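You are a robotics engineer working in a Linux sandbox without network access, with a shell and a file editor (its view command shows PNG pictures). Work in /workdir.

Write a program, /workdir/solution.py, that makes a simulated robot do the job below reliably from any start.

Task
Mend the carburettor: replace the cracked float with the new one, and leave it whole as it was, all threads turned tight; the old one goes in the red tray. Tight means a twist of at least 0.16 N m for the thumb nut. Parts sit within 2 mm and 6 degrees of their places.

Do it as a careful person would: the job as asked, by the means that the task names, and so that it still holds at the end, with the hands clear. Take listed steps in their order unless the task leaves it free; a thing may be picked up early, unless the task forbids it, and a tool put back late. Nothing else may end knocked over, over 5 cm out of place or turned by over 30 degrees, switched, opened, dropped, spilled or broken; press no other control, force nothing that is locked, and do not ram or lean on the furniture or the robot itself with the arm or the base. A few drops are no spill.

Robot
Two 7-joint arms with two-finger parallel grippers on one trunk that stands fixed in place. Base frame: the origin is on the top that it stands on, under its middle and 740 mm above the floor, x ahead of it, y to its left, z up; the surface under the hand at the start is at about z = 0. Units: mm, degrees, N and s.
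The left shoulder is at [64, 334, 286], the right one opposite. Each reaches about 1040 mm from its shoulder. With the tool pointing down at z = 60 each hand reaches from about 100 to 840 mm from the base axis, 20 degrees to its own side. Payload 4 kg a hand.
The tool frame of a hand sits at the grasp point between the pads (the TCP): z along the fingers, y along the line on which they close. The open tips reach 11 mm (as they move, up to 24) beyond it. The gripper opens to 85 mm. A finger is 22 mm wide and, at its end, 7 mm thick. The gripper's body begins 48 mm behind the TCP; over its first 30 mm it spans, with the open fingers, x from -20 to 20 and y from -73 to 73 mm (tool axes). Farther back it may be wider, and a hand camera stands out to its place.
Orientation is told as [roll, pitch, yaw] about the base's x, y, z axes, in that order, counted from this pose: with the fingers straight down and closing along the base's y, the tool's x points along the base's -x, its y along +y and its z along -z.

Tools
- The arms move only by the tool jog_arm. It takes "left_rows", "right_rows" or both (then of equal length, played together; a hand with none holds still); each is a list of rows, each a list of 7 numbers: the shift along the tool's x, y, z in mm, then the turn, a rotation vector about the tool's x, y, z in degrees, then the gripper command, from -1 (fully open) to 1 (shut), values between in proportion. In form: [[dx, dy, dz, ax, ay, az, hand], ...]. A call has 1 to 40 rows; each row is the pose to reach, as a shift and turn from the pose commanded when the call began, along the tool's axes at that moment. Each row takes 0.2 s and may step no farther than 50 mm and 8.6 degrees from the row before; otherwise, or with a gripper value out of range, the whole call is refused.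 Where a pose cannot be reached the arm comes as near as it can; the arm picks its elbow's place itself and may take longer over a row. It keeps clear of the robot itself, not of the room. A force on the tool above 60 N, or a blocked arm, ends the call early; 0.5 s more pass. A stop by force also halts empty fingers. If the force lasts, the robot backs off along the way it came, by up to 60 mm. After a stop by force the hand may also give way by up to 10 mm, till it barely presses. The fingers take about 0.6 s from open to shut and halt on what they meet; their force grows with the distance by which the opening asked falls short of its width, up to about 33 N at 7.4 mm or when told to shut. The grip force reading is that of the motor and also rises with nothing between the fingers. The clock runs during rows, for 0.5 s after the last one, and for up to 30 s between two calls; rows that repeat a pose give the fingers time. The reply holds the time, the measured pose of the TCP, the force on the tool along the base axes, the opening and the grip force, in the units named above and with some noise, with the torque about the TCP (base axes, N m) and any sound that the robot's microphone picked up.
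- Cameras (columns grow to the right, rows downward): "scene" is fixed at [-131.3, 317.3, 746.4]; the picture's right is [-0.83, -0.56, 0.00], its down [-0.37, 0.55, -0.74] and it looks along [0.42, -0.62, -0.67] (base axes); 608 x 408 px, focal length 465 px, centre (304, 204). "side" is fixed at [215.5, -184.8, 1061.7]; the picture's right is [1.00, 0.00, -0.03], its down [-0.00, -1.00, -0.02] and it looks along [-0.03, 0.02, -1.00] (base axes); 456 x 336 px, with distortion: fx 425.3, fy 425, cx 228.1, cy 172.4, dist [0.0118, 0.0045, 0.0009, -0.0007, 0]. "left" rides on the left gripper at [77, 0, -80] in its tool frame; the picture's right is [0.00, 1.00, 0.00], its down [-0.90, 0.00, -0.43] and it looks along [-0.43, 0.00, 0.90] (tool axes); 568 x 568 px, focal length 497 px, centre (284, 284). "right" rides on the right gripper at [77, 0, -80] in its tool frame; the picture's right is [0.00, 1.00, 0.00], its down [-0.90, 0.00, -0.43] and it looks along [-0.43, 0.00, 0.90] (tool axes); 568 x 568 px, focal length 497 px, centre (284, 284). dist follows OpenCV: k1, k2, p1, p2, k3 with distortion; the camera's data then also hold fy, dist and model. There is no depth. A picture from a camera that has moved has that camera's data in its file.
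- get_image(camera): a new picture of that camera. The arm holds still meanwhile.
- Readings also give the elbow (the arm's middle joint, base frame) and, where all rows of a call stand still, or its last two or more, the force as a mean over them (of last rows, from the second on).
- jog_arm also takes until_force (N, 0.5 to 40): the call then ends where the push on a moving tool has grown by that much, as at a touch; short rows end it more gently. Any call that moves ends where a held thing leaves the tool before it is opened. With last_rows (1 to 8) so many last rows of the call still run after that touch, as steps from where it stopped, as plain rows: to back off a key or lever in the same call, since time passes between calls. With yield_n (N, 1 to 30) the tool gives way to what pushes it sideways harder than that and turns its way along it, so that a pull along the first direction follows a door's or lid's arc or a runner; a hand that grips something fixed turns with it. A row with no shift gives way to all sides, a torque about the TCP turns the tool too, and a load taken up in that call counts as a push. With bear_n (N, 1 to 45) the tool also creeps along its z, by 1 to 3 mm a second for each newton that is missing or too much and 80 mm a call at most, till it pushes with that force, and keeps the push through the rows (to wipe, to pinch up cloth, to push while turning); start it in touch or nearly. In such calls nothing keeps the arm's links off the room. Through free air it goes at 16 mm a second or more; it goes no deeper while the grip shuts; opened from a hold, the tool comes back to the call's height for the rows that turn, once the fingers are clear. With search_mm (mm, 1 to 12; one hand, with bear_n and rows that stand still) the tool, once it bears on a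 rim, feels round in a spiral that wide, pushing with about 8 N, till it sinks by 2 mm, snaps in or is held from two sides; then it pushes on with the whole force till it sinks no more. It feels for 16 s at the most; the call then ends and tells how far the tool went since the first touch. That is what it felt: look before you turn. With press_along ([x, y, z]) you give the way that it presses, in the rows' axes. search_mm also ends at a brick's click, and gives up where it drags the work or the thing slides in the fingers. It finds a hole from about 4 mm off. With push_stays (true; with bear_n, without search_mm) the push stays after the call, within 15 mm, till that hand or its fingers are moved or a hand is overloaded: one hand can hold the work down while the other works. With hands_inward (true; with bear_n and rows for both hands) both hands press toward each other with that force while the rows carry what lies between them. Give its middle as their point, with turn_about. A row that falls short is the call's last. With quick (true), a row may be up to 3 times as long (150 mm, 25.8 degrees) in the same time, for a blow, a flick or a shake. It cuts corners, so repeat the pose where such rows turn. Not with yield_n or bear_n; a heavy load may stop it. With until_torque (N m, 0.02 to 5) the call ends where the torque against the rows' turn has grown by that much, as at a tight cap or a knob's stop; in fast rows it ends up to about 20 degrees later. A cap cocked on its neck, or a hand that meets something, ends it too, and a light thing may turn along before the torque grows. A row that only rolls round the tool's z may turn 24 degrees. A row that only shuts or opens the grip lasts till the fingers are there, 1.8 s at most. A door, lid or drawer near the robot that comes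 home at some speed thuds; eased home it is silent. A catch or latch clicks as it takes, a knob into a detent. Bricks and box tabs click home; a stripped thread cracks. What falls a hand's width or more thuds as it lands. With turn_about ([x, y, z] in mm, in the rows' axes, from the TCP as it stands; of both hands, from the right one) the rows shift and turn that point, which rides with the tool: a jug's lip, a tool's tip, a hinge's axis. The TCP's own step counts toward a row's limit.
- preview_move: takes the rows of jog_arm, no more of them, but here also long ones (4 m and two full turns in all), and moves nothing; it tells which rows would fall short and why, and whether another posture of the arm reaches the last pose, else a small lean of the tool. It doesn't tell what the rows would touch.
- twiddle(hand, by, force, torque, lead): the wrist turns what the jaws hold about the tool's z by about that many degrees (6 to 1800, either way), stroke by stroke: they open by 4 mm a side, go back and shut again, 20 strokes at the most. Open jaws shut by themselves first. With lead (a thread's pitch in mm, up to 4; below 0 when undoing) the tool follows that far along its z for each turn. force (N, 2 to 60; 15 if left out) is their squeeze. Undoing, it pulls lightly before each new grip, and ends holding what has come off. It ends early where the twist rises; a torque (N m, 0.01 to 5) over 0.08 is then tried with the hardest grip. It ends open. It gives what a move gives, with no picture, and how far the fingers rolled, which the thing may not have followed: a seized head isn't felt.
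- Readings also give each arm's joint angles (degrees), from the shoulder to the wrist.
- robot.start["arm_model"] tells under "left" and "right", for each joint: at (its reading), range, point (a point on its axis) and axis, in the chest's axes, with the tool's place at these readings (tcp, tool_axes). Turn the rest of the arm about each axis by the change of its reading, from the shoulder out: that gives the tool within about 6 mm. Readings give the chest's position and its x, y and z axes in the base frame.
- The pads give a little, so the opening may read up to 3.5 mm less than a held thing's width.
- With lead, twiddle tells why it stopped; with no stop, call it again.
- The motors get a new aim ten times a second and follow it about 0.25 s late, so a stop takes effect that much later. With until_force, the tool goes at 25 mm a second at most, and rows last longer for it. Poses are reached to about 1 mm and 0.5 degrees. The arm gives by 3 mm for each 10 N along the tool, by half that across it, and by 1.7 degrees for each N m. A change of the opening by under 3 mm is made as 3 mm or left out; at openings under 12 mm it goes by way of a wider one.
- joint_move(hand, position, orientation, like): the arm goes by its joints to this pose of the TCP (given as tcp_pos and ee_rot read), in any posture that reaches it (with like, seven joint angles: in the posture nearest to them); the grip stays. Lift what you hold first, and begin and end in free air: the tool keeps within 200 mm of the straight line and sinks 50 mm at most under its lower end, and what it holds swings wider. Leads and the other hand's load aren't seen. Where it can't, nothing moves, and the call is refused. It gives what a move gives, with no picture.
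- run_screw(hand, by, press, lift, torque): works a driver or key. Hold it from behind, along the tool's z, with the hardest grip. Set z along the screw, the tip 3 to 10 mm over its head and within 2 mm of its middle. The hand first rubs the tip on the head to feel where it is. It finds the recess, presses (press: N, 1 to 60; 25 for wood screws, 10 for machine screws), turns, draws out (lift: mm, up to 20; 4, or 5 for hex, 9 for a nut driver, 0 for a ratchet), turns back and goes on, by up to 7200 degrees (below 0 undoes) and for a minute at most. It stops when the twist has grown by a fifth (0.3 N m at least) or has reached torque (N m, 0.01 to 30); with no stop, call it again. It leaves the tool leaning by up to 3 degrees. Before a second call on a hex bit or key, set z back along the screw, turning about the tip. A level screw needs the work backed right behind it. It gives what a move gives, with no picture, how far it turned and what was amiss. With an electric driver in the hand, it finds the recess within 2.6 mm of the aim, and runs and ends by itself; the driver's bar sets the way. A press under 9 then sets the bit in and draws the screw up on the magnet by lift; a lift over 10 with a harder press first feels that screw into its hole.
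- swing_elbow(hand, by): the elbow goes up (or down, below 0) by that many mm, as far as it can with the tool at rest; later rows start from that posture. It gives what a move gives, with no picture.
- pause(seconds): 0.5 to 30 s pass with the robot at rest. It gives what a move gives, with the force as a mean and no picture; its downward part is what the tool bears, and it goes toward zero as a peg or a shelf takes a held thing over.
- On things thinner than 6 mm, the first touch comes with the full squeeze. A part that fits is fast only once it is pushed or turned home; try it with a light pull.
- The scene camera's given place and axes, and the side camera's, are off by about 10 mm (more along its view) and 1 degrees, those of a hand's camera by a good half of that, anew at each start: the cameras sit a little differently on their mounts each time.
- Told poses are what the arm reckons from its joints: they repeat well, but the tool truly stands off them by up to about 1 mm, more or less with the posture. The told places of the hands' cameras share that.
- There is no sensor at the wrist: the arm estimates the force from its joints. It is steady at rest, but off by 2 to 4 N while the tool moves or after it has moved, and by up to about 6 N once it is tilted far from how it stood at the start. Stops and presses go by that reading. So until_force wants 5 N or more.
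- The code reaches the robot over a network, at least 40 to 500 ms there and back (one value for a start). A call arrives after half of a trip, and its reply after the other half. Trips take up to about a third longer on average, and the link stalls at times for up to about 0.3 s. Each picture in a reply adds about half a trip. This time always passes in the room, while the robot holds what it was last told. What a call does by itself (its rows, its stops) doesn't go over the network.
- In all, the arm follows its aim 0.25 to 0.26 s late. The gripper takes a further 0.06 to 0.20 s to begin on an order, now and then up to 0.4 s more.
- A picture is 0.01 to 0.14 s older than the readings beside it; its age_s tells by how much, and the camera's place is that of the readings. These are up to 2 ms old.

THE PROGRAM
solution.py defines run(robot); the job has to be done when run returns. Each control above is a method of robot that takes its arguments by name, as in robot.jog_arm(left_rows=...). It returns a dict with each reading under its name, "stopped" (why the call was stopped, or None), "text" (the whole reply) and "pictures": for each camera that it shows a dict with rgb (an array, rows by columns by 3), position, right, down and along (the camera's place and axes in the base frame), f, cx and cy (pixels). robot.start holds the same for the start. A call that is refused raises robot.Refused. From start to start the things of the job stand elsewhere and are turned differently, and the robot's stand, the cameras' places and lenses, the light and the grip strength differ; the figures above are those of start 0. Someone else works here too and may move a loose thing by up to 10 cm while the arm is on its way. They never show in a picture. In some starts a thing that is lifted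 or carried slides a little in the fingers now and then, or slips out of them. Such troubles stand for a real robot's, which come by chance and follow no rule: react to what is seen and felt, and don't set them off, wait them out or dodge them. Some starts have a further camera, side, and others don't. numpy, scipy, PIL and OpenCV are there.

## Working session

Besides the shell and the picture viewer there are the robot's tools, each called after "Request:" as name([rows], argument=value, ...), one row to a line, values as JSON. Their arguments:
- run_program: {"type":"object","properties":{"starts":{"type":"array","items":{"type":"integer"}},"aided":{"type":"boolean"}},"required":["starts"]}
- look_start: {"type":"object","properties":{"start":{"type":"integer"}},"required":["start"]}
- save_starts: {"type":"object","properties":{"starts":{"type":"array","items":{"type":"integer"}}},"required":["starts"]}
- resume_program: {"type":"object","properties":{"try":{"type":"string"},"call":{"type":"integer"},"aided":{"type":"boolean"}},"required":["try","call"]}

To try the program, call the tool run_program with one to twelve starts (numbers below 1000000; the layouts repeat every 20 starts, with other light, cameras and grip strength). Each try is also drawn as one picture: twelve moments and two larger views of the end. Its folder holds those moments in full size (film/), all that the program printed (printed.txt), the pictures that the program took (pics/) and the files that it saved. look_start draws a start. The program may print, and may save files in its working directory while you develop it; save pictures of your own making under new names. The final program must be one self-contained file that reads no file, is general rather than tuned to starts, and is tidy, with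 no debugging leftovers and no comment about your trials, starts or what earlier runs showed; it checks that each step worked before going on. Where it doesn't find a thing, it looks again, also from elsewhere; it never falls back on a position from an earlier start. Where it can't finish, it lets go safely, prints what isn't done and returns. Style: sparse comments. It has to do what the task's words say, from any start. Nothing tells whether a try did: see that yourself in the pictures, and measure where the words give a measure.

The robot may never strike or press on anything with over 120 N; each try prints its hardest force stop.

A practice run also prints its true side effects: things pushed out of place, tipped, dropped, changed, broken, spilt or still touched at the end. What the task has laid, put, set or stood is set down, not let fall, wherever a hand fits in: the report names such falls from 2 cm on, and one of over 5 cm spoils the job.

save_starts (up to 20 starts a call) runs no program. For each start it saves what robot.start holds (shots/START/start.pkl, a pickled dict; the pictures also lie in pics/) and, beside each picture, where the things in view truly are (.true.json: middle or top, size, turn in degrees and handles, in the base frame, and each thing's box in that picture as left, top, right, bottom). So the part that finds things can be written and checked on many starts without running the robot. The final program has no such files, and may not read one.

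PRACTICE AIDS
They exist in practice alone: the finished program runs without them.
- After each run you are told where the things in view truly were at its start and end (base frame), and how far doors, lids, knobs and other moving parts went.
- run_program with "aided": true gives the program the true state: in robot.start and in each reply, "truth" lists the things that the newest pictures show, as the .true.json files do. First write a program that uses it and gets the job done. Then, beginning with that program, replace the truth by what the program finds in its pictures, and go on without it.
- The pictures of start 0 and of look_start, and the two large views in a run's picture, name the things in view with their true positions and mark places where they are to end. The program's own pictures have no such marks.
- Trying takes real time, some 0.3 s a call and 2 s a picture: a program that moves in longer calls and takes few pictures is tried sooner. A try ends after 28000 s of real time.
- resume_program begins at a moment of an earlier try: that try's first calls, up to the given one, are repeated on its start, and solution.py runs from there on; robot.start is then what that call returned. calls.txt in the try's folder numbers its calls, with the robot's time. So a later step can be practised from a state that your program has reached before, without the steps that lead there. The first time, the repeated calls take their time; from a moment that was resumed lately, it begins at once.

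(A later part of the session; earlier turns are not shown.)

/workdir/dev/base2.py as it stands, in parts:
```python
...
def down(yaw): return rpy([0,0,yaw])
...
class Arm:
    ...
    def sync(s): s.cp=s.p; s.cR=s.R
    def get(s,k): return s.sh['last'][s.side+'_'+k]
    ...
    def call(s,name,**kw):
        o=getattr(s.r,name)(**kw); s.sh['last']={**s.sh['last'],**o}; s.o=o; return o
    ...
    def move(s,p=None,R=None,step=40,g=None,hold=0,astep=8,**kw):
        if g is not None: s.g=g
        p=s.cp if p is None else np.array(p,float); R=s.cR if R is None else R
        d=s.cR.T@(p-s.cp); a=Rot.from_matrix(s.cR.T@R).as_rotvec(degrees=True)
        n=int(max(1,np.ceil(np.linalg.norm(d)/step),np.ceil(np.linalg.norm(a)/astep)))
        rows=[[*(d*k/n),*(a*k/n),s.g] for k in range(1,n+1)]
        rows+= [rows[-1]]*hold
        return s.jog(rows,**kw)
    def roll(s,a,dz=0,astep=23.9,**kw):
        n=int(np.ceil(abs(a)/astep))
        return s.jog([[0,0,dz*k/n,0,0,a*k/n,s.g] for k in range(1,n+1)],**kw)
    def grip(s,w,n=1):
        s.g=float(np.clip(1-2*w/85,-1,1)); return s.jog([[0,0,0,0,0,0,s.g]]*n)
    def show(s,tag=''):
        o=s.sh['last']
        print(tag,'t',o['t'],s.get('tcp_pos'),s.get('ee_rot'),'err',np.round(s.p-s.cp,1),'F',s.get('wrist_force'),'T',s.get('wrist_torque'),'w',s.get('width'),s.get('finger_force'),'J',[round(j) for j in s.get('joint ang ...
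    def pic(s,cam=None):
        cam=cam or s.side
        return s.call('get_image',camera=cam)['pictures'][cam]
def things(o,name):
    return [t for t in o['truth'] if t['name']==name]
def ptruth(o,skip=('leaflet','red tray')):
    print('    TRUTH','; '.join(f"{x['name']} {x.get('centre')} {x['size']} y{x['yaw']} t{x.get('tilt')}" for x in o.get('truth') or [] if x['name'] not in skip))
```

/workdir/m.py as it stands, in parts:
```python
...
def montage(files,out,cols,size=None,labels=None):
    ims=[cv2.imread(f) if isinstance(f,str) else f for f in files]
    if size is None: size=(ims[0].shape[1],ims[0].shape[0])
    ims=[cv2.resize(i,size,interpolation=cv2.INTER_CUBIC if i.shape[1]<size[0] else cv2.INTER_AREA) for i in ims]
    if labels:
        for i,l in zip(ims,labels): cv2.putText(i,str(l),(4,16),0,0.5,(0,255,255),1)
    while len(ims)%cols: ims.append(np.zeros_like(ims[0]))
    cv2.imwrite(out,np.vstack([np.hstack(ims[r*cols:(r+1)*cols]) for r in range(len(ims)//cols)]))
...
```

```bash
cd /workdir; d=$(ls -d runs/* | tail -1); cut -c1-400 $d/printed.txt | sed 's/TRUTH.*cover/cover/';  wc -l $d/calls.txt
```

```text
 t 520.0 [320.8, -111.5, 159.2] [0.2, -0.2, -40.4] err [ 0.8  0.5 -0.8] F [0.1, 1.1, -0.1] T [-0.06, -0.07, 0.2] w 22.9 33.2 J [-11, 60, -98, 117, 60, 83, 33] | 
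seat t 521.6 [319.6, -111.6, 153.8] [-0.1, -0.2, -40.0] err [0. 0. 0.] F [0.2, 1.4, 1.6] T [-0.14, 0.1, 0.38] w 22.9 32.7 J [-10, 60, -97, 118, 60, 82, 33] | stopped in row 5 (right hand): the force on the tool changed by as much as was asked; the commanded pose now lies on the row's line, as far along as the tool got
press t 522.8 [319.6, -111.6, 153.8] [-0.1, -0.2, -40.0] err [-0.   0.   0.7] F [-2.0, -0.4, 4.7] T [-0.11, 0.08, 0.36] w 22.9 32.8 J [-10, 60, -97, 118, 60, 82, 33] | 
turn t 526.2 [319.9, -112.5, 152.8] [-0.1, 0.3, 79.4] err [ 0.3 -0.9  0.4] F [-1.9, -5.6, -1.0] T [-0.03, 0.0, 0.21] w 22.9 32.5 J [94, 36, 80, 121, -42, 60, -93] | 
    cover [321.0, -149.0, 104.0] [92.0, 56.0, 40.0] y-90.0 t0; thumb nut [320.0, -112.0, 132.0] [23.0, 23.0, 14.0] y-177.0 t0; thumb nut [203.0, -158.0, 7.0] [23.0, 23.0, 14.0] y-79.0 t0; cracked float [380.0, -360.0, 9.0] [44.0, 44.0, 18.0] y-50.0 t0
pull t 527.5 [319.9, -112.5, 152.9] [0.0, 0.4, 79.4] err [ 0.3 -0.9 -1.5] F [-0.5, -5.0, -6.6] T [-0.08, 0.11, 0.22] w 22.9 32.6 J [94, 36, 80, 121, -42, 60, -93] | 
ret t 528.2 [319.9, -112.5, 152.8] [0.0, 0.4, 79.4] err [ 0.3 -0.9  0.4] F [-2.0, -5.6, -1.1] T [-0.1, 0.08, 0.22] w 22.9 33.1 J [94, 36, 80, 121, -42, 60, -93] | 
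shut t 535.0 [319.7, -111.7, 153.2] [-0.1, -0.2, -40.3] err [ 0.1 -0.1  0.8] F [-1.7, -1.3, 1.8] T [-0.16, 0.01, 0.29] w 22.9 33.2 J [-11, 46, -83, 118, 51, 67, 45] | 
turn 0 t 539.2 [320.0, -112.1, 152.1] [-0.2, 0.2, 79.7] err [ 0.4 -0.5 -0.3] F [-1.4, -6.8, 0.6] T [-0.04, 0.26, 0.32] w 22.9 32.8 J [96, 41, 86, 121, -46, 64, -87] | 
shut t 545.7 [319.8, -111.9, 152.5] [0.0, -0.3, -40.0] err [ 0.2 -0.3  0.1] F [-0.8, -0.2, -0.1] T [-0.14, -0.06, 0.19] w 22.9 32.6 J [-11, 55, -92, 118, 58, 76, 37] | 
turn 1 t 547.2 [319.9, -111.8, 152.1] [-0.2, -0.2, -89.2] err [0. 0. 0.] F [0.3, 0.9, 0.8] T [-0.27, -0.13, 0.38] w 22.9 33.0 J [-4, 30, -61, 118, 34, 52, 16] | stopped in row 3 (right hand): the torque grew by the amount asked; the commanded pose is now the measured one
pause t 548.8 [319.9, -111.8, 152.1] [-0.3, -0.2, -89.1] err [0. 0. 0.] F [1.0, 1.8, 1.0] T [-0.27, -0.05, 0.36] w 22.9 32.8 J [-4, 30, -61, 118, 34, 52, 16] | 
    cover [321.0, -149.0, 104.0] [92.0, 56.0, 40.0] y-90.0 t0; thumb nut [320.0, -112.0, 132.0] [23.0, 23.0, 14.0] y-107.0 t0; thumb nut [203.0, -158.0, 7.0] [23.0, 23.0, 14.0] y-79.0 t0; cracked float [380.0, -360.0, 9.0] [44.0, 44.0, 18.0] y-50.0 t0
open t 549.8 [320.0, -111.8, 152.1] [-0.3, -0.2, -89.1] err [0.1 0.  0. ] F [1.0, 2.0, 0.9] T [-0.25, -0.07, 0.38] w 31.5 0.1 J [-4, 30, -61, 118, 34, 52, 16] | 
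pause t 551.4 [319.9, -111.8, 152.1] [-0.3, -0.2, -89.1] err [0. 0. 0.] F [1.3, 2.0, 0.6] T [-0.25, -0.04, 0.38] w 31.5 0.0 J [-4, 30, -61, 118, 34, 52, 16] | 
pause t 553.9 [319.9, -111.8, 152.1] [-0.3, -0.2, -89.1] err [0. 0. 0.] F [1.0, 2.2, 1.0] T [-0.27, -0.06, 0.38] w 22.9 33.2 J [-4, 30, -61, 118, 34, 52, 16] | 
    cover [321.0, -149.0, 104.0] [92.0, 56.0, 40.0] y-90.0 t0; thumb nut [320.0, -112.0, 132.0] [23.0, 23.0, 14.0] y-107.0 t0; thumb nut [203.0, -158.0, 7.0] [23.0, 23.0, 14.0] y-79.0 t0; cracked float [380.0, -360.0, 9.0] [44.0, 44.0, 18.0] y-50.0 t0
335 runs/009_start0/calls.txt
```

```bash
cd /workdir; cat > dev/e7.py <<'E'
def run(robot):
    sh={'last':robot.start}
    A=Arm(robot,'right',sh); A.o=sh['last']; A.g=1
    A.grip(31); A.move([319.8,-111.9,152.1],down(-60))
    for i in range(8):
        A.grip(0); A.roll(200,dz=200/360); A.show('turn %d'%i)
        A.grip(31); A.show('   open'); A.roll(-200)
    A.pic(); ptruth(sh['last'])
    print('MARK')
    n=0
    for i in range(3):
        A.grip(0); A.show('shut')
        for k in range(20):
            o=A.roll(10,dz=10/360); A.show('turn %d %d'%(i,k))
            if abs(A.get('wrist_torque')[2]-0.15)>0.45: n+=1
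            if n>=6: break
        A.pic(); ptruth(sh['last'])
        A.grip(31); A.show('   open')
        if n>=6: break
        A.roll(-200)
E
cat dev/base2.py dev/e7.py > solution.py; tail -4 runs/009_start0/calls.txt
```

```text
332 551.4 s pause
333 552.3 s jog_arm
334 553.9 s pause
335 554.0 s get_image
```

Request:
resume_program(try="runs/009_start0", call=334, aided=true)

```text
start 0: the program ran to its end; ended at 691 s after 107 calls; force stops 0; side effects: none; picture: runs/010_start0/film.png
truly, at the start (base frame, mm): new float middle [249.0, 70.0, 9.0], turned 170.0 degrees; float chamber cover middle [320.0, -150.0, 104.0], turned -90.0 degrees; thumb nut middle [320.0, -112.0, 127.0], turned -90.0 degrees; thumb nut middle [320.0, -188.0, 127.0], turned -90.0 degrees; red tray top [216.0, -403.0, 4.0], turned -123.0 degrees; leaflet middle [526.0, -123.0, 133.0], turned -92.0 degrees; red tray middle [216.0, -403.0, 14.0], turned -123.0 degrees
truly, at the end (base frame, mm): float chamber cover middle [320.0, -149.0, 104.0], turned -90.0 degrees; thumb nut middle [320.0, -112.0, 127.0], turned 53.0 degrees; thumb nut middle [203.0, -158.0, 7.0], turned -79.0 degrees; cracked float middle [380.0, -360.0, 9.0], turned -50.0 degrees; red tray top [216.0, -403.0, 4.0], turned -123.0 degrees; leaflet middle [526.0, -123.0, 133.0], turned -92.0 degrees; red tray middle [216.0, -403.0, 14.0], turned -123.0 degrees
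2 8 t 677.3 [319.7, -112.2, 146.7] [-0.1, -0.1, -149.8] err [-0.1 -0.3  0.4] F [0.9, 2.3, -2.3] T [-0.08, -0.04, 0.51] w 22.9 32.5 J [-11, 46, -82, 118, 52, 66, -65] | 
turn 2 9 t 678.1 [319.4, -112.3, 147.1] [-0.1, -0.1, -159.3] err [-0.4 -0.4  0.8] F [-0.8, 2.9, -2.6] T [-0.41, -0.34, 0.41] w 22.5 32.6 J [-11, 45, -81, 118, 50, 64, -73] | 
turn 2 10 t 678.8 [319.5, -112.2, 147.2] [-0.2, -0.1, -169.7] err [-0.3 -0.3  1. ] F [-0.5, 1.0, 1.2] T [0.05, -0.03, 0.3] w 22.9 32.7 J [-11, 42, -78, 118, 48, 62, -81] | 
turn 2 11 t 679.6 [319.5, -112.1, 147.4] [-0.1, -0.1, -179.7] err [-0.3 -0.2  1.2] F [1.6, 1.0, -0.2] T [-0.08, 0.01, 0.37] w 22.9 33.2 J [-10, 41, -76, 118, 47, 60, -89] | 
turn 2 12 t 680.3 [319.6, -112.1, 147.5] [-0.2, -0.2, 170.7] err [-0.2 -0.2  1.3] F [-0.8, 0.9, 0.3] T [0.06, -0.16, 0.51] w 22.9 33.1 J [-10, 38, -74, 118, 44, 58, -96] | 
turn 2 13 t 681.1 [319.6, -112.1, 147.6] [-0.2, -0.2, 160.6] err [-0.2 -0.2  1.4] F [1.3, 0.5, 0.9] T [0.13, 0.1, 0.31] w 22.9 33.1 J [-9, 37, -71, 118, 43, 56, -104] | 
turn 2 14 t 681.8 [319.7, -112.1, 147.6] [-0.2, -0.3, 150.5] err [-0.1 -0.2  1.5] F [1.1, 1.8, 0.2] T [0.01, -0.02, 0.45] w 22.9 32.8 J [-8, 35, -68, 118, 40, 54, -112] | 
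turn 2 15 t 682.6 [319.5, -111.7, 147.6] [-0.1, 0.1, 140.5] err [-0.3  0.2  1.5] F [0.3, 1.2, -0.5] T [-0.08, 0.08, 0.17] w 22.9 32.4 J [-6, 33, -66, 118, 39, 54, -120] | 
turn 2 16 t 683.4 [319.5, -111.6, 147.7] [-0.1, 0.0, 130.3] err [-0.3  0.3  1.6] F [2.1, 0.6, -0.1] T [-0.07, 0.13, 0.46] w 22.9 32.9 J [-5, 31, -63, 118, 36, 52, -128] | 
turn 2 17 t 684.1 [319.6, -111.7, 147.8] [-0.1, 0.0, 120.6] err [-0.2  0.2  1.8] F [0.9, 1.3, -1.5] T [-0.01, 0.01, 0.49] w 22.9 32.9 J [-4, 30, -61, 118, 35, 51, -136] | 
turn 2 18 t 684.9 [319.7, -111.7, 147.8] [-0.1, 0.0, 110.5] err [-0.1  0.2  1.8] F [2.0, 0.6, 0.3] T [-0.05, 0.18, 0.33] w 22.5 32.1 J [-2, 29, -57, 118, 32, 50, -143] | 
turn 2 19 t 685.6 [319.7, -111.8, 147.9] [-0.1, 0.1, 100.6] err [-0.1  0.1  1.9] F [2.0, 1.2, 0.2] T [-0.14, 0.19, 0.47] w 22.9 33.1 J [0, 27, -54, 118, 30, 49, -150] | 
    TRUTH float chamber cover [320.0, -149.0, 104.0] [92.0, 56.0, 40.0] y-90.0 t0; thumb nut [320.0, -112.0, 127.0] [23.0, 23.0, 14.0] y53.0 t0; thumb nut [203.0, -158.0, 7.0] [23.0, 23.0, 14.0] y-79.0 t0; cracked float [380.0, -360.0, 9.0] [44.0, 44.0, 18.0] y-50.0 t0
   open t 687.9 [319.7, -111.8, 147.8] [-0.1, 0.1, 100.1] err [-0.1  0.1  1.8] F [0.8, 0.1, -0.4] T [0.03, 0.16, 0.29] w 30.9 0.0 J [0, 27, -54, 118, 30, 49, -151] |
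```

```bash
cd /workdir; d=$(ls -d runs/* | tail -1); cut -c1-400 $d/printed.txt | sed 's/TRUTH.*cover/cover/; s/ J \[.*\] |//';  wc -l $d/calls.txt
```

```text
turn 0 t 560.1 [320.1, -112.3, 151.9] [-0.1, -0.1, 99.9] err [ 0.3 -0.4  0.4] F [0.8, -1.1, 1.8] T [0.03, -0.05, 0.15] w 22.9 33.4 
   open t 561.1 [320.2, -112.2, 151.9] [-0.1, -0.1, 100.0] err [ 0.4 -0.3  0.4] F [1.6, 1.6, 0.4] T [-0.1, 0.09, 0.21] w 30.9 0.0 
turn 1 t 568.2 [320.0, -112.7, 150.7] [-0.1, -0.3, 99.8] err [ 0.2 -0.8 -0.3] F [1.2, -4.6, -0.6] T [-0.13, 0.08, 0.33] w 22.9 32.3 
   open t 570.4 [319.9, -112.5, 150.8] [-0.1, -0.3, 99.3] err [ 0.1 -0.6 -0.2] F [0.3, 1.7, 1.3] T [-0.14, 0.05, 0.24] w 31.5 0.1 
turn 2 t 577.5 [319.9, -112.1, 150.0] [-0.1, -0.1, 99.8] err [ 0.1 -0.2 -0.4] F [1.1, -3.0, 0.8] T [-0.11, 0.04, 0.06] w 22.9 33.3 
   open t 578.9 [319.8, -112.0, 150.0] [-0.1, -0.1, 100.3] err [ 0.  -0.1 -0.4] F [-0.2, 0.6, 0.5] T [-0.15, -0.34, 0.02] w 30.9 0.2 
turn 3 t 585.9 [319.7, -111.9, 149.9] [-0.1, -0.1, 99.7] err [-0.1  0.   0. ] F [0.6, -2.5, 0.2] T [-0.19, -0.14, 0.29] w 22.9 32.9 
   open t 587.3 [319.6, -111.7, 149.8] [-0.1, -0.1, 99.8] err [-0.2  0.2 -0.1] F [0.7, 0.9, 2.8] T [0.0, 0.02, 0.16] w 31.5 0.1 
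turn 4 t 594.4 [319.9, -111.7, 149.2] [-0.1, -0.2, 99.7] err [ 0.1  0.2 -0.1] F [2.2, -1.5, 0.3] T [-0.16, 0.03, 0.14] w 22.9 32.9 
   open t 595.3 [319.8, -111.4, 149.2] [-0.1, -0.2, 100.1] err [ 0.   0.5 -0.1] F [0.9, 1.8, 0.4] T [-0.22, -0.01, 0.1] w 31.5 0.1 
turn 5 t 602.4 [319.8, -111.9, 148.5] [-0.1, -0.2, 99.8] err [ 0.   0.  -0.3] F [2.0, -2.9, -0.7] T [-0.15, 0.06, 0.2] w 22.5 33.0 
   open t 603.7 [319.7, -111.6, 148.5] [-0.1, -0.2, 99.9] err [-0.1  0.3 -0.3] F [0.4, -0.1, 1.5] T [0.05, -0.05, 0.09] w 31.5 0.1 
turn 6 t 610.7 [320.0, -112.1, 148.1] [-0.1, -0.3, 99.6] err [ 0.2 -0.2 -0.1] F [0.7, -2.5, 1.5] T [-0.12, -0.08, 0.13] w 22.5 32.2 
   open t 611.7 [319.9, -111.8, 148.1] [-0.1, -0.3, 100.0] err [ 0.1  0.1 -0.1] F [1.0, 0.6, 1.8] T [-0.09, 0.07, -0.03] w 31.5 0.1 
turn 7 t 618.9 [319.7, -111.7, 147.2] [0.0, 0.0, 99.6] err [-0.1  0.2 -0.5] F [1.1, -3.3, -0.1] T [0.06, -0.18, 0.42] w 22.9 33.0 
   open t 620.3 [319.6, -111.5, 147.2] [0.0, 0.0, 99.6] err [-0.2  0.4 -0.5] F [2.1, 1.5, 0.4] T [-0.11, 0.19, 0.31] w 31.5 0.0 
    cover [321.0, -149.0, 104.0] [92.0, 56.0, 40.0] y-90.0 t0; thumb nut [320.0, -112.0, 127.0] [23.0, 23.0, 14.0] y90.0 t0; thumb nut [203.0, -158.0, 7.0] [23.0, 23.0, 14.0] y-79.0 t0; cracked float [380.0, -360.0, 9.0] [44.0, 44.0, 18.0] y-50.0 t0
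MARK
shut t 624.5 [320.1, -112.3, 147.5] [-0.1, 0.1, -59.9] err [ 0.3 -0.4 -0.2] F [0.6, 0.1, 0.7] T [0.06, 0.14, 0.16] w 22.9 32.7 
turn 0 0 t 625.2 [320.0, -112.2, 147.3] [-0.1, 0.1, -69.9] err [ 0.2 -0.3 -0.3] F [0.4, 0.3, 1.5] T [-0.1, -0.19, 0.16] w 22.9 32.4 
turn 0 1 t 625.9 [320.0, -112.2, 147.3] [-0.1, 0.1, -79.8] err [ 0.2 -0.3 -0.3] F [1.2, -0.3, -0.6] T [0.0, -0.14, 0.24] w 22.9 32.5 
turn 0 2 t 626.7 [320.0, -112.2, 147.3] [-0.1, 0.1, -89.4] err [ 0.2 -0.3 -0.3] F [1.1, 0.7, 0.3] T [0.09, -0.04, 0.41] w 22.9 32.9 
turn 0 3 t 627.5 [320.0, -112.0, 147.2] [-0.2, 0.1, -99.6] err [ 0.2 -0.1 -0.3] F [1.3, 0.4, 0.8] T [0.04, 0.06, 0.24] w 22.9 32.7 
turn 0 4 t 628.2 [320.0, -111.9, 147.1] [-0.2, 0.1, -109.5] err [ 0.2  0.  -0.4] F [1.3, 0.4, 1.5] T [-0.15, 0.13, 0.52] w 22.5 33.1 
turn 0 5 t 629.0 [320.3, -111.7, 147.1] [-0.2, 0.1, -119.6] err [ 0.5  0.2 -0.4] F [1.4, 1.5, -0.1] T [-0.14, 0.05, 0.43] w 22.9 32.6 
turn 0 6 t 629.7 [320.4, -111.8, 147.0] [-0.2, 0.1, -129.6] err [ 0.6  0.1 -0.5] F [0.1, 1.5, 0.4] T [-0.11, -0.2, 0.24] w 22.9 32.3 
turn 0 7 t 630.4 [320.5, -111.8, 146.9] [-0.2, 0.2, -139.7] err [ 0.7  0.1 -0.5] F [4.0, 1.8, 1.1] T [-0.11, 0.13, 0.37] w 22.9 32.5 
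turn 0 8 t 631.2 [319.6, -112.3, 146.8] [-0.2, -0.3, -149.4] err [-0.2 -0.4 -0.6] F [-0.1, 0.1, -0.1] T [-0.07, -0.05, 0.47] w 22.9 32.6 
turn 0 9 t 631.9 [320.3, -111.7, 146.9] [-0.3, 0.2, -159.6] err [ 0.5  0.2 -0.5] F [0.6, -0.4, 1.2] T [0.1, -0.05, 0.51] w 22.9 32.4 
turn 0 10 t 632.7 [320.4, -111.8, 146.8] [-0.2, -0.1, -169.5] err [ 0.6  0.1 -0.6] F [1.6, 0.5, 0.7] T [-0.18, 0.05, 0.35] w 22.9 32.7 
turn 0 11 t 634.2 [320.0, -111.9, 146.9] [-0.2, -0.1, -179.9] err [ 0.2  0.  -0.4] F [-0.6, 0.3, 1.3] T [-0.05, 0.03, 0.45] w 22.5 32.6 
turn 0 12 t 634.9 [320.2, -111.9, 147.1] [-0.2, -0.1, 170.7] err [ 0.4  0.  -0.2] F [0.2, 1.6, 0.2] T [-0.2, -0.15, 0.46] w 22.9 33.0 
turn 0 13 t 635.7 [320.2, -112.0, 147.3] [-0.2, -0.2, 160.6] err [ 0.4 -0.1  0. ] F [0.7, 0.4, -0.8] T [0.01, -0.1, 0.36] w 22.5 32.6 
turn 0 14 t 636.4 [320.2, -112.0, 147.4] [-0.1, -0.2, 150.6] err [ 0.4 -0.1  0.2] F [1.5, 1.1, 0.6] T [-0.12, 0.08, 0.48] w 22.9 32.4 
turn 0 15 t 637.2 [320.2, -112.4, 147.5] [-0.1, -0.1, 140.3] err [ 0.4 -0.5  0.3] F [1.6, -1.0, 0.2] T [-0.11, -0.26, 0.22] w 22.9 33.1 
turn 0 16 t 637.9 [319.9, -112.1, 147.6] [-0.1, -0.1, 130.6] err [ 0.1 -0.2  0.4] F [-1.0, 0.7, -0.5] T [-0.1, -0.1, 0.26] w 22.9 32.8 
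turn 0 17 t 638.7 [319.9, -112.1, 147.6] [-0.1, -0.1, 120.4] err [ 0.1 -0.2  0.4] F [-0.2, 1.0, 1.5] T [-0.15, -0.15, 0.45] w 22.9 32.3 
turn 0 18 t 639.4 [319.9, -112.1, 147.6] [-0.1, -0.1, 110.5] err [ 0.1 -0.2  0.5] F [1.6, 1.8, 0.3] T [-0.04, 0.28, 0.38] w 22.9 33.0 
turn 0 19 t 640.2 [320.0, -112.2, 147.6] [-0.1, -0.1, 100.5] err [ 0.2 -0.3  0.5] F [0.8, 0.2, 1.5] T [-0.05, -0.09, 0.4] w 22.9 32.2 
    cover [321.0, -149.0, 104.0] [92.0, 56.0, 40.0] y-90.0 t0; thumb nut [320.0, -112.0, 127.0] [23.0, 23.0, 14.0] y57.0 t0; thumb nut [203.0, -158.0, 7.0] [23.0, 23.0, 14.0] y-79.0 t0; cracked float [380.0, -360.0, 9.0] [44.0, 44.0, 18.0] y-50.0 t0
   open t 642.5 [320.0, -111.9, 146.8] [-0.1, -0.1, 99.9] err [ 0.2  0.  -0.3] F [0.2, 0.7, 0.6] T [0.05, 0.05, 0.23] w 30.9 0.0 
shut t 647.3 [319.9, -111.9, 147.3] [-0.2, 0.0, -60.0] err [0.1 0.  0.2] F [0.8, 1.7, 0.7] T [-0.05, -0.13, 0.3] w 22.9 33.5 
turn 1 0 t 648.1 [319.8, -111.6, 147.2] [-0.2, 0.0, -69.3] err [0.  0.3 0.1] F [0.5, 2.3, 0.4] T [-0.18, 0.02, 0.5] w 22.9 32.6 
turn 1 1 t 648.8 [319.9, -111.5, 147.1] [-0.2, 0.0, -79.7] err [0.1 0.4 0.1] F [0.6, 1.3, 1.2] T [-0.06, -0.01, 0.41] w 22.9 32.8 
turn 1 2 t 649.6 [320.0, -111.6, 147.0] [-0.2, -0.1, -89.5] err [ 0.2  0.3 -0. ] F [0.3, 2.5, 1.1] T [-0.21, 0.0, 0.54] w 22.5 33.3 
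turn 1 3 t 650.3 [320.1, -111.7, 146.9] [-0.2, 0.0, -99.4] err [ 0.3  0.2 -0.1] F [1.5, 0.2, 0.6] T [0.05, 0.01, 0.33] w 22.9 32.7 
turn 1 4 t 651.1 [320.2, -111.7, 146.8] [-0.2, 0.0, -109.6] err [ 0.4  0.2 -0.2] F [1.1, 1.3, -0.1] T [-0.23, 0.04, 0.28] w 22.9 32.5 
turn 1 5 t 651.8 [320.2, -111.8, 146.8] [-0.2, 0.0, -119.6] err [ 0.4  0.1 -0.1] F [4.5, 2.3, 0.8] T [0.11, -0.09, 0.45] w 22.9 32.7 
turn 1 6 t 653.3 [320.0, -112.2, 146.8] [-0.2, 0.0, -129.8] err [ 0.2 -0.3 -0.1] F [0.5, 1.2, 0.4] T [0.03, -0.06, 0.31] w 22.9 33.6 
turn 1 7 t 654.0 [320.1, -112.1, 146.9] [-0.3, 0.0, -139.4] err [ 0.3 -0.2  0. ] F [1.5, 1.4, 1.2] T [-0.07, -0.04, 0.41] w 22.9 33.2 
turn 1 8 t 654.8 [320.0, -112.2, 147.0] [-0.3, -0.1, -149.5] err [ 0.2 -0.3  0.1] F [2.0, 0.7, -0.1] T [0.01, 0.14, 0.27] w 22.9 32.6 
turn 1 9 t 655.5 [319.9, -112.3, 147.1] [-0.3, -0.1, -159.2] err [ 0.1 -0.4  0.3] F [1.1, 1.3, 0.0] T [0.06, 0.09, 0.54] w 22.5 32.8 
turn 1 10 t 656.3 [319.9, -112.3, 147.3] [-0.2, -0.1, -169.5] err [ 0.1 -0.4  0.5] F [0.0, 0.7, 0.5] T [-0.2, -0.2, 0.38] w 22.9 32.6 
turn 1 11 t 657.1 [320.0, -112.0, 147.3] [-0.2, -0.1, -179.4] err [ 0.2 -0.1  0.5] F [0.2, 0.5, -0.3] T [-0.08, 0.08, 0.32] w 22.5 32.5 
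turn 1 12 t 657.8 [320.0, -112.0, 147.4] [-0.3, -0.2, 170.6] err [ 0.2 -0.1  0.7] F [0.8, 0.2, 1.0] T [-0.14, -0.1, 0.6] w 22.9 33.0 
turn 1 13 t 658.6 [319.8, -111.9, 147.5] [-0.2, -0.2, 160.3] err [0.  0.  0.8] F [-0.1, 1.3, 0.7] T [-0.05, -0.14, 0.47] w 22.9 32.5 
turn 1 14 t 660.0 [320.1, -112.0, 147.7] [-0.1, -0.2, 150.5] err [ 0.3 -0.1  1. ] F [0.7, 0.5, 1.1] T [-0.34, -0.12, 0.25] w 22.9 33.2 
turn 1 15 t 660.8 [319.9, -111.9, 147.4] [-0.1, -0.2, 140.3] err [0.1 0.  0.7] F [2.4, -0.1, 0.6] T [-0.1, 0.06, 0.3] w 22.9 33.2 
turn 1 16 t 661.6 [319.7, -111.6, 147.3] [-0.1, -0.2, 130.4] err [-0.1  0.3  0.7] F [1.0, 0.5, 0.5] T [-0.04, -0.08, 0.24] w 22.9 33.2 
turn 1 17 t 662.3 [319.7, -111.3, 147.4] [-0.1, -0.2, 120.5] err [-0.1  0.6  0.8] F [0.7, 0.6, 1.3] T [-0.06, -0.03, 0.3] w 22.9 32.9 
turn 1 18 t 663.0 [319.7, -111.1, 147.3] [-0.1, -0.2, 110.6] err [-0.1  0.8  0.7] F [0.8, -0.4, 1.0] T [0.06, 0.15, 0.58] w 22.5 32.6 
turn 1 19 t 663.8 [319.9, -111.3, 147.2] [-0.1, -0.2, 100.4] err [0.1 0.6 0.7] F [1.4, 0.8, 1.0] T [0.0, 0.18, 0.42] w 22.9 32.8 
    cover [320.0, -149.0, 104.0] [92.0, 56.0, 40.0] y-90.0 t0; thumb nut [320.0, -112.0, 127.0] [23.0, 23.0, 14.0] y55.0 t0; thumb nut [203.0, -158.0, 7.0] [23.0, 23.0, 14.0] y-79.0 t0; cracked float [380.0, -360.0, 9.0] [44.0, 44.0, 18.0] y-50.0 t0
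   open t 665.3 [319.9, -111.3, 147.2] [-0.1, -0.2, 100.2] err [0.1 0.6 0.7] F [1.1, 0.5, 0.1] T [0.0, 0.14, 0.19] w 30.9 0.1 
shut t 669.8 [319.9, -111.4, 147.2] [-0.2, -0.1, -59.9] err [0.1 0.5 0.7] F [1.5, 2.7, 0.1] T [-0.21, -0.12, -0.02] w 22.9 32.7 
turn 2 0 t 670.6 [319.7, -110.8, 147.1] [-0.1, -0.1, -69.5] err [-0.1  1.1  0.6] F [1.6, 1.2, 0.5] T [0.03, -0.08, 0.62] w 22.5 33.0 
turn 2 1 t 671.3 [320.0, -111.3, 147.1] [-0.1, 0.0, -79.4] err [0.2 0.6 0.6] F [1.7, 1.2, 0.9] T [0.04, 0.18, 0.35] w 22.9 32.7 
turn 2 2 t 672.1 [320.1, -111.2, 147.0] [-0.1, -0.1, -89.7] err [0.3 0.7 0.5] F [1.6, 1.8, 0.4] T [0.01, 0.05, 0.33] w 22.5 32.3 
turn 2 3 t 672.8 [320.1, -111.4, 146.9] [-0.1, 0.1, -99.8] err [0.3 0.5 0.5] F [2.8, 2.6, 1.3] T [0.12, 0.04, 0.3] w 22.9 32.4 
turn 2 4 t 673.6 [320.0, -111.9, 146.9] [-0.1, 0.0, -109.5] err [0.2 0.  0.5] F [2.4, 1.8, 1.4] T [-0.06, 0.23, 0.35] w 22.9 32.5 
turn 2 5 t 674.3 [320.0, -111.8, 146.9] [-0.1, 0.0, -119.5] err [0.2 0.1 0.5] F [1.5, 1.3, 1.1] T [-0.02, 0.18, 0.54] w 22.9 32.5 
turn 2 6 t 675.1 [320.2, -111.6, 146.7] [-0.1, -0.1, -129.7] err [0.4 0.3 0.3] F [1.3, 1.1, 1.5] T [0.01, -0.03, 0.3] w 22.9 32.4 
turn 2 7 t 675.8 [319.7, -112.2, 146.8] [0.0, 0.0, -139.6] err [-0.1 -0.3  0.5] F [2.9, -1.5, 1.2] T [0.1, 0.11, 0.45] w 22.9 32.5 
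turn 2 8 t 677.3 [319.7, -112.2, 146.7] [-0.1, -0.1, -149.8] err [-0.1 -0.3  0.4] F [0.9, 2.3, -2.3] T [-0.08, -0.04, 0.51] w 22.9 32.5 
turn 2 9 t 678.1 [319.4, -112.3, 147.1] [-0.1, -0.1, -159.3] err [-0.4 -0.4  0.8] F [-0.8, 2.9, -2.6] T [-0.41, -0.34, 0.41] w 22.5 32.6 
turn 2 10 t 678.8 [319.5, -112.2, 147.2] [-0.2, -0.1, -169.7] err [-0.3 -0.3  1. ] F [-0.5, 1.0, 1.2] T [0.05, -0.03, 0.3] w 22.9 32.7 
turn 2 11 t 679.6 [319.5, -112.1, 147.4] [-0.1, -0.1, -179.7] err [-0.3 -0.2  1.2] F [1.6, 1.0, -0.2] T [-0.08, 0.01, 0.37] w 22.9 33.2 
turn 2 12 t 680.3 [319.6, -112.1, 147.5] [-0.2, -0.2, 170.7] err [-0.2 -0.2  1.3] F [-0.8, 0.9, 0.3] T [0.06, -0.16, 0.51] w 22.9 33.1 
turn 2 13 t 681.1 [319.6, -112.1, 147.6] [-0.2, -0.2, 160.6] err [-0.2 -0.2  1.4] F [1.3, 0.5, 0.9] T [0.13, 0.1, 0.31] w 22.9 33.1 
turn 2 14 t 681.8 [319.7, -112.1, 147.6] [-0.2, -0.3, 150.5] err [-0.1 -0.2  1.5] F [1.1, 1.8, 0.2] T [0.01, -0.02, 0.45] w 22.9 32.8 
turn 2 15 t 682.6 [319.5, -111.7, 147.6] [-0.1, 0.1, 140.5] err [-0.3  0.2  1.5] F [0.3, 1.2, -0.5] T [-0.08, 0.08, 0.17] w 22.9 32.4 
turn 2 16 t 683.4 [319.5, -111.6, 147.7] [-0.1, 0.0, 130.3] err [-0.3  0.3  1.6] F [2.1, 0.6, -0.1] T [-0.07, 0.13, 0.46] w 22.9 32.9 
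turn 2 17 t 684.1 [319.6, -111.7, 147.8] [-0.1, 0.0, 120.6] err [-0.2  0.2  1.8] F [0.9, 1.3, -1.5] T [-0.01, 0.01, 0.49] w 22.9 32.9 
turn 2 18 t 684.9 [319.7, -111.7, 147.8] [-0.1, 0.0, 110.5] err [-0.1  0.2  1.8] F [2.0, 0.6, 0.3] T [-0.05, 0.18, 0.33] w 22.5 32.1 
turn 2 19 t 685.6 [319.7, -111.8, 147.9] [-0.1, 0.1, 100.6] err [-0.1  0.1  1.9] F [2.0, 1.2, 0.2] T [-0.14, 0.19, 0.47] w 22.9 33.1 
    cover [320.0, -149.0, 104.0] [92.0, 56.0, 40.0] y-90.0 t0; thumb nut [320.0, -112.0, 127.0] [23.0, 23.0, 14.0] y53.0 t0; thumb nut [203.0, -158.0, 7.0] [23.0, 23.0, 14.0] y-79.0 t0; cracked float [380.0, -360.0, 9.0] [44.0, 44.0, 18.0] y-50.0 t0
   open t 687.9 [319.7, -111.8, 147.8] [-0.1, 0.1, 100.1] err [-0.1  0.1  1.8] F [0.8, 0.1, -0.4] T [0.03, 0.16, 0.29] w 30.9 0.0 
441 runs/010_start0/calls.txt
```

```bash
cd /workdir; grep -n get_image runs/010_start0/calls.txt | tail -5; cat > dev/e8.py <<'E'
def ny(sh,A):
    A.pic(); return [(t['centre'],t['yaw']) for t in things(sh['last'],'thumb nut')][0]
def meanT(A,n=1):
    A.call('pause',seconds=1.0); return A.get('wrist_torque')[2]
def run(robot):
    sh={'last':robot.start}
    if 'right_tcp_pos' not in robot.start: sh['last']={**robot.start,**robot.pause(seconds=0.5)}
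    A=Arm(robot,'right',sh); A.o=sh['last']; A.g=1-2*31/85
    A.move([319.9,-111.9,146.8],down(-120))
    print(ny(sh,A))
    for tq in (0.1,0.16,0.2,0.25,0.35,0.6):
        A.call('twiddle',hand='right',by=120,force=20,lead=1.0,torque=tq); A.show('tw %g'%tq); A.sync()
        print(ny(sh,A))
    for z in (146.8,145.3,148.5):
        A.grip(31); A.move([319.9,-111.9,z],down(-120))
        A.grip(0); a=meanT(A); A.roll(40,astep=4); b=A.get('wrist_torque')[2]; b2=meanT(A); A.show(); A.grip(31); c=meanT(A)
        print('z',z,'T',a,b,b2,c,ny(sh,A))
        A.move([319.9,-111.9,z],down(-120))
        A.grip(0); a=meanT(A); A.roll(40,astep=20); b=A.get('wrist_torque')[2]; b2=meanT(A); A.show(); A.grip(31); c=meanT(A)
        print('z',z,'fast T',a,b,b2,c,ny(sh,A))
E
cat dev/base2.py dev/e8.py > solution.py
```

```text
330:330 548.8 s get_image
369:369 623.5 s get_image
391:391 640.2 s get_image
415:415 663.9 s get_image
439:439 685.7 s get_image
```

Request:
resume_program(try="runs/010_start0", call=368, aided=true)

```text
start 0: the program ran to its end; ended at 775 s after 65 calls; force stops 0; side effects: none; picture: runs/011_start0/film.png
truly, at the start (base frame, mm): new float middle [249.0, 70.0, 9.0], turned 170.0 degrees; float chamber cover middle [320.0, -150.0, 104.0], turned -90.0 degrees; thumb nut middle [320.0, -112.0, 127.0], turned -90.0 degrees; thumb nut middle [320.0, -188.0, 127.0], turned -90.0 degrees; red tray top [216.0, -403.0, 4.0], turned -123.0 degrees; leaflet middle [526.0, -123.0, 133.0], turned -92.0 degrees; red tray middle [216.0, -403.0, 14.0], turned -123.0 degrees
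truly, at the end (base frame, mm): float chamber cover middle [320.0, -150.0, 104.0], turned -90.0 degrees; thumb nut middle [320.0, -112.0, 127.0], turned 53.0 degrees; thumb nut middle [203.0, -158.0, 7.0], turned -79.0 degrees; cracked float middle [380.0, -360.0, 9.0], turned -50.0 degrees; red tray top [216.0, -403.0, 4.0], turned -123.0 degrees; leaflet middle [526.0, -123.0, 133.0], turned -92.0 degrees; red tray middle [216.0, -403.0, 14.0], turned -123.0 degrees
34.4 0.1 J [9, 23, -40, 119, 20, 45, -36] | fingers rolled: 2.0 | strokes: 2 | stopped: the twist at the wrist rose to the torque asked for
([320.0, -112.0, 127.0], 60.0)
tw 0.2 t 660.6 [319.9, -112.2, 146.2] [0.1, 0.2, -154.0] err [-0.1  0.   0. ] F [1.7, 2.3, -0.2] T [-0.21, 0.14, 0.36] w 34.4 0.0 J [9, 22, -39, 119, 20, 45, -35] | fingers rolled: 0.0 | strokes: 2 | stopped: the twist at the wrist rose to the torque asked for
([320.0, -112.0, 127.0], 59.0)
tw 0.25 t 668.7 [319.8, -112.4, 145.8] [-0.2, -0.1, 86.2] err [-0.1 -0.2 -0.4] F [0.4, -0.6, -0.7] T [0.15, -0.06, 0.28] w 34.4 0.0 J [42, 17, 2, 120, -1, 42, -133] | fingers rolled: 120.0 | strokes: 2
([320.0, -112.0, 127.0], 58.0)
tw 0.35 t 687.7 [319.0, -111.2, 144.3] [0.0, -0.1, 86.5] err [-0.8  1.2 -1.5] F [0.5, 1.3, 1.7] T [-0.07, 0.26, 0.12] w 34.4 0.1 J [85, 26, 60, 122, -30, 49, -100] | fingers rolled: 120.0 | strokes: 3
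([320.0, -112.0, 127.0], 56.0)
tw 0.6 t 706.9 [319.7, -112.8, 144.2] [0.0, -0.3, 86.5] err [ 0.7 -1.6 -0.1] F [1.2, 1.6, 0.9] T [-0.16, 0.14, 0.25] w 34.4 0.1 J [84, 26, 60, 122, -30, 49, -100] | fingers rolled: 120.0 | strokes: 3
([320.0, -112.0, 127.0], 55.0)
 t 719.6 [320.5, -112.0, 146.7] [0.0, -0.3, -159.7] err [ 0.6 -0.1 -0.1] F [0.6, -0.3, 1.8] T [-0.19, 0.21, 0.19] w 22.5 32.8 J [62, 19, 28, 120, -13, 44, -5] | 
z 146.8 T 0.06 0.62 0.19 0.27 ([320.0, -112.0, 127.0], 55.0)
 t 729.0 [320.7, -111.6, 147.3] [-0.1, 0.3, -159.6] err [0.8 0.3 0.5] F [3.1, 0.5, 4.7] T [0.03, 0.1, 0.15] w 22.5 32.8 J [78, 22, 50, 121, -23, 46, 6] | 
z 146.8 fast T 0.24 0.23 0.15 0.28 ([320.0, -112.0, 127.0], 55.0)
 t 741.2 [319.9, -112.1, 144.4] [0.0, -0.2, -159.8] err [ 0.  -0.2 -0.9] F [0.4, 1.0, -2.1] T [0.17, -0.3, 0.37] w 22.5 33.0 J [76, 22, 48, 121, -23, 46, 6] | 
z 145.3 T 0.38 0.25 0.37 0.29 ([320.0, -112.0, 127.0], 54.0)
 t 751.2 [318.6, -112.7, 144.5] [0.0, -0.3, -159.8] err [-1.3 -0.8 -0.8] F [-0.7, -0.7, 0.3] T [-0.27, 0.08, 0.54] w 22.5 32.4 J [89, 30, 68, 122, -35, 53, 20] | 
z 145.3 fast T 0.25 0.48 0.54 0.31 ([320.0, -112.0, 127.0], 54.0)
 t 762.8 [320.3, -111.7, 148.7] [0.2, -0.1, -159.7] err [0.4 0.2 0.2] F [1.4, -0.1, 1.3] T [0.19, 0.18, 0.25] w 22.5 32.7 J [89, 29, 68, 121, -34, 53, 18] | 
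z 148.5 T 0.24 0.46 0.25 0.22 ([320.0, -112.0, 127.0], 54.0)
 t 772.2 [318.7, -112.5, 149.0] [0.1, -0.4, -160.0] err [-1.2 -0.6  0.5] F [-1.7, -1.6, 2.7] T [0.05, 0.25, 0.32] w 22.5 32.6 J [95, 40, 84, 121, -45, 63, 32] | 
z 148.5 fast T 0.51 0.46 0.32 0.24 ([320.0, -112.0, 127.0], 53.0)
```

```bash
cd /workdir; d=$(ls -d runs/* | tail -1); cut -c1-400 $d/printed.txt | sed 's/TRUTH.*cover/cover/; s/ J \[.*\] |//';  wc -l $d/calls.txt
```

```text
([320.0, -112.0, 127.0], 90.0)
tw 0.1 t 637.6 [319.6, -112.3, 146.4] [0.1, 0.2, -140.5] err [-0.3 -0.4 -0.4] F [1.3, 1.1, 0.2] T [-0.06, 0.02, 0.15] w 34.4 0.0 fingers rolled: 22.0 | strokes: 2 | stopped: the twist at the wrist rose to the torque asked for
([320.0, -112.0, 127.0], 70.0)
tw 0.16 t 649.2 [320.0, -112.2, 146.2] [0.1, 0.2, -154.2] err [ 0.4  0.1 -0.2] F [0.0, 1.0, 0.1] T [0.01, 0.04, 0.19] w 34.4 0.1 fingers rolled: 2.0 | strokes: 2 | stopped: the twist at the wrist rose to the torque asked for
([320.0, -112.0, 127.0], 60.0)
tw 0.2 t 660.6 [319.9, -112.2, 146.2] [0.1, 0.2, -154.0] err [-0.1  0.   0. ] F [1.7, 2.3, -0.2] T [-0.21, 0.14, 0.36] w 34.4 0.0 fingers rolled: 0.0 | strokes: 2 | stopped: the twist at the wrist rose to the torque asked for
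([320.0, -112.0, 127.0], 59.0)
tw 0.25 t 668.7 [319.8, -112.4, 145.8] [-0.2, -0.1, 86.2] err [-0.1 -0.2 -0.4] F [0.4, -0.6, -0.7] T [0.15, -0.06, 0.28] w 34.4 0.0 fingers rolled: 120.0 | strokes: 2
([320.0, -112.0, 127.0], 58.0)
tw 0.35 t 687.7 [319.0, -111.2, 144.3] [0.0, -0.1, 86.5] err [-0.8  1.2 -1.5] F [0.5, 1.3, 1.7] T [-0.07, 0.26, 0.12] w 34.4 0.1 fingers rolled: 120.0 | strokes: 3
([320.0, -112.0, 127.0], 56.0)
tw 0.6 t 706.9 [319.7, -112.8, 144.2] [0.0, -0.3, 86.5] err [ 0.7 -1.6 -0.1] F [1.2, 1.6, 0.9] T [-0.16, 0.14, 0.25] w 34.4 0.1 fingers rolled: 120.0 | strokes: 3
([320.0, -112.0, 127.0], 55.0)
 t 719.6 [320.5, -112.0, 146.7] [0.0, -0.3, -159.7] err [ 0.6 -0.1 -0.1] F [0.6, -0.3, 1.8] T [-0.19, 0.21, 0.19] w 22.5 32.8 
z 146.8 T 0.06 0.62 0.19 0.27 ([320.0, -112.0, 127.0], 55.0)
 t 729.0 [320.7, -111.6, 147.3] [-0.1, 0.3, -159.6] err [0.8 0.3 0.5] F [3.1, 0.5, 4.7] T [0.03, 0.1, 0.15] w 22.5 32.8 
z 146.8 fast T 0.24 0.23 0.15 0.28 ([320.0, -112.0, 127.0], 55.0)
 t 741.2 [319.9, -112.1, 144.4] [0.0, -0.2, -159.8] err [ 0.  -0.2 -0.9] F [0.4, 1.0, -2.1] T [0.17, -0.3, 0.37] w 22.5 33.0 
z 145.3 T 0.38 0.25 0.37 0.29 ([320.0, -112.0, 127.0], 54.0)
 t 751.2 [318.6, -112.7, 144.5] [0.0, -0.3, -159.8] err [-1.3 -0.8 -0.8] F [-0.7, -0.7, 0.3] T [-0.27, 0.08, 0.54] w 22.5 32.4 
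z 145.3 fast T 0.25 0.48 0.54 0.31 ([320.0, -112.0, 127.0], 54.0)
 t 762.8 [320.3, -111.7, 148.7] [0.2, -0.1, -159.7] err [0.4 0.2 0.2] F [1.4, -0.1, 1.3] T [0.19, 0.18, 0.25] w 22.5 32.7 
z 148.5 T 0.24 0.46 0.25 0.22 ([320.0, -112.0, 127.0], 54.0)
 t 772.2 [318.7, -112.5, 149.0] [0.1, -0.4, -160.0] err [-1.2 -0.6  0.5] F [-1.7, -1.6, 2.7] T [0.05, 0.25, 0.32] w 22.5 32.6 
z 148.5 fast T 0.51 0.46 0.32 0.24 ([320.0, -112.0, 127.0], 53.0)
433 runs/011_start0/calls.txt
```

```bash
cd /workdir; cat > dev/cam.py <<'E'
import numpy as np, cv2, json, pickle
def load(png):
    d=json.load(open(png.replace('.png','.json'))); d['rgb']=cv2.imread(png)[...,::-1].copy(); return d
def proj(c,P):
    M=np.array([c['right'],c['down'],c['along']]); q=(np.asarray(P,float)-c['position'])@M.T
    return np.stack([c['cx']+c['f']*q[...,0]/q[...,2],c['cy']+c['f']*q[...,1]/q[...,2]],-1)
def back(c,uv,z):
    M=np.array([c['right'],c['down'],c['along']]); uv=np.asarray(uv,float)
    d=np.stack([(uv[...,0]-c['cx'])/c['f'],(uv[...,1]-c['cy'])/c['f'],np.ones(uv.shape[:-1])],-1)@M
    return np.array(c['position'])+d*((z-c['position'][2])/d[...,2])[...,None]
E
python3 - <<'E'
import sys; sys.path.insert(0,'dev')
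from cam import *; from m import montage
ims=[]
for s in range(20):
    c=load(f'shots/{s}/pics/000_scene.png')
    xs=np.arange(1100,-300,-4.); ys=np.arange(900,-900,-4.)
    P=np.stack([*np.meshgrid(xs,ys,indexing='ij'),np.zeros((len(xs),len(ys)))],-1)
    uv=proj(c,P).astype(np.float32)
    im=cv2.remap(c['rgb'][...,::-1],uv[...,0],uv[...,1],cv2.INTER_LINEAR)
    for x in range(-200,1100,200): cv2.line(im,(0,(1100-x)//4),(450,(1100-x)//4),(255,200,0) if x==0 else (160,120,0),1)
    for y in range(-800,900,200): cv2.line(im,((900-y)//4,0),((900-y)//4,350),(255,200,0) if y==0 else (160,120,0),1)
    ims.append(im)
montage(ims,'pics/a.png',4,None,list(range(20)))
a=cv2.imread('shots/8/pics/000_scene.png')[0:300,340:608]; b=cv2.imread('shots/12/pics/000_scene.png')[0:170,290:440]; c=cv2.imread('shots/8/pics/000_side.png')[0:170,110:260]
montage([cv2.resize(a,(536,600),interpolation=cv2.INTER_CUBIC),b,c],'pics/b.png',3,(536,600))
E
```

```text
(no output)
```

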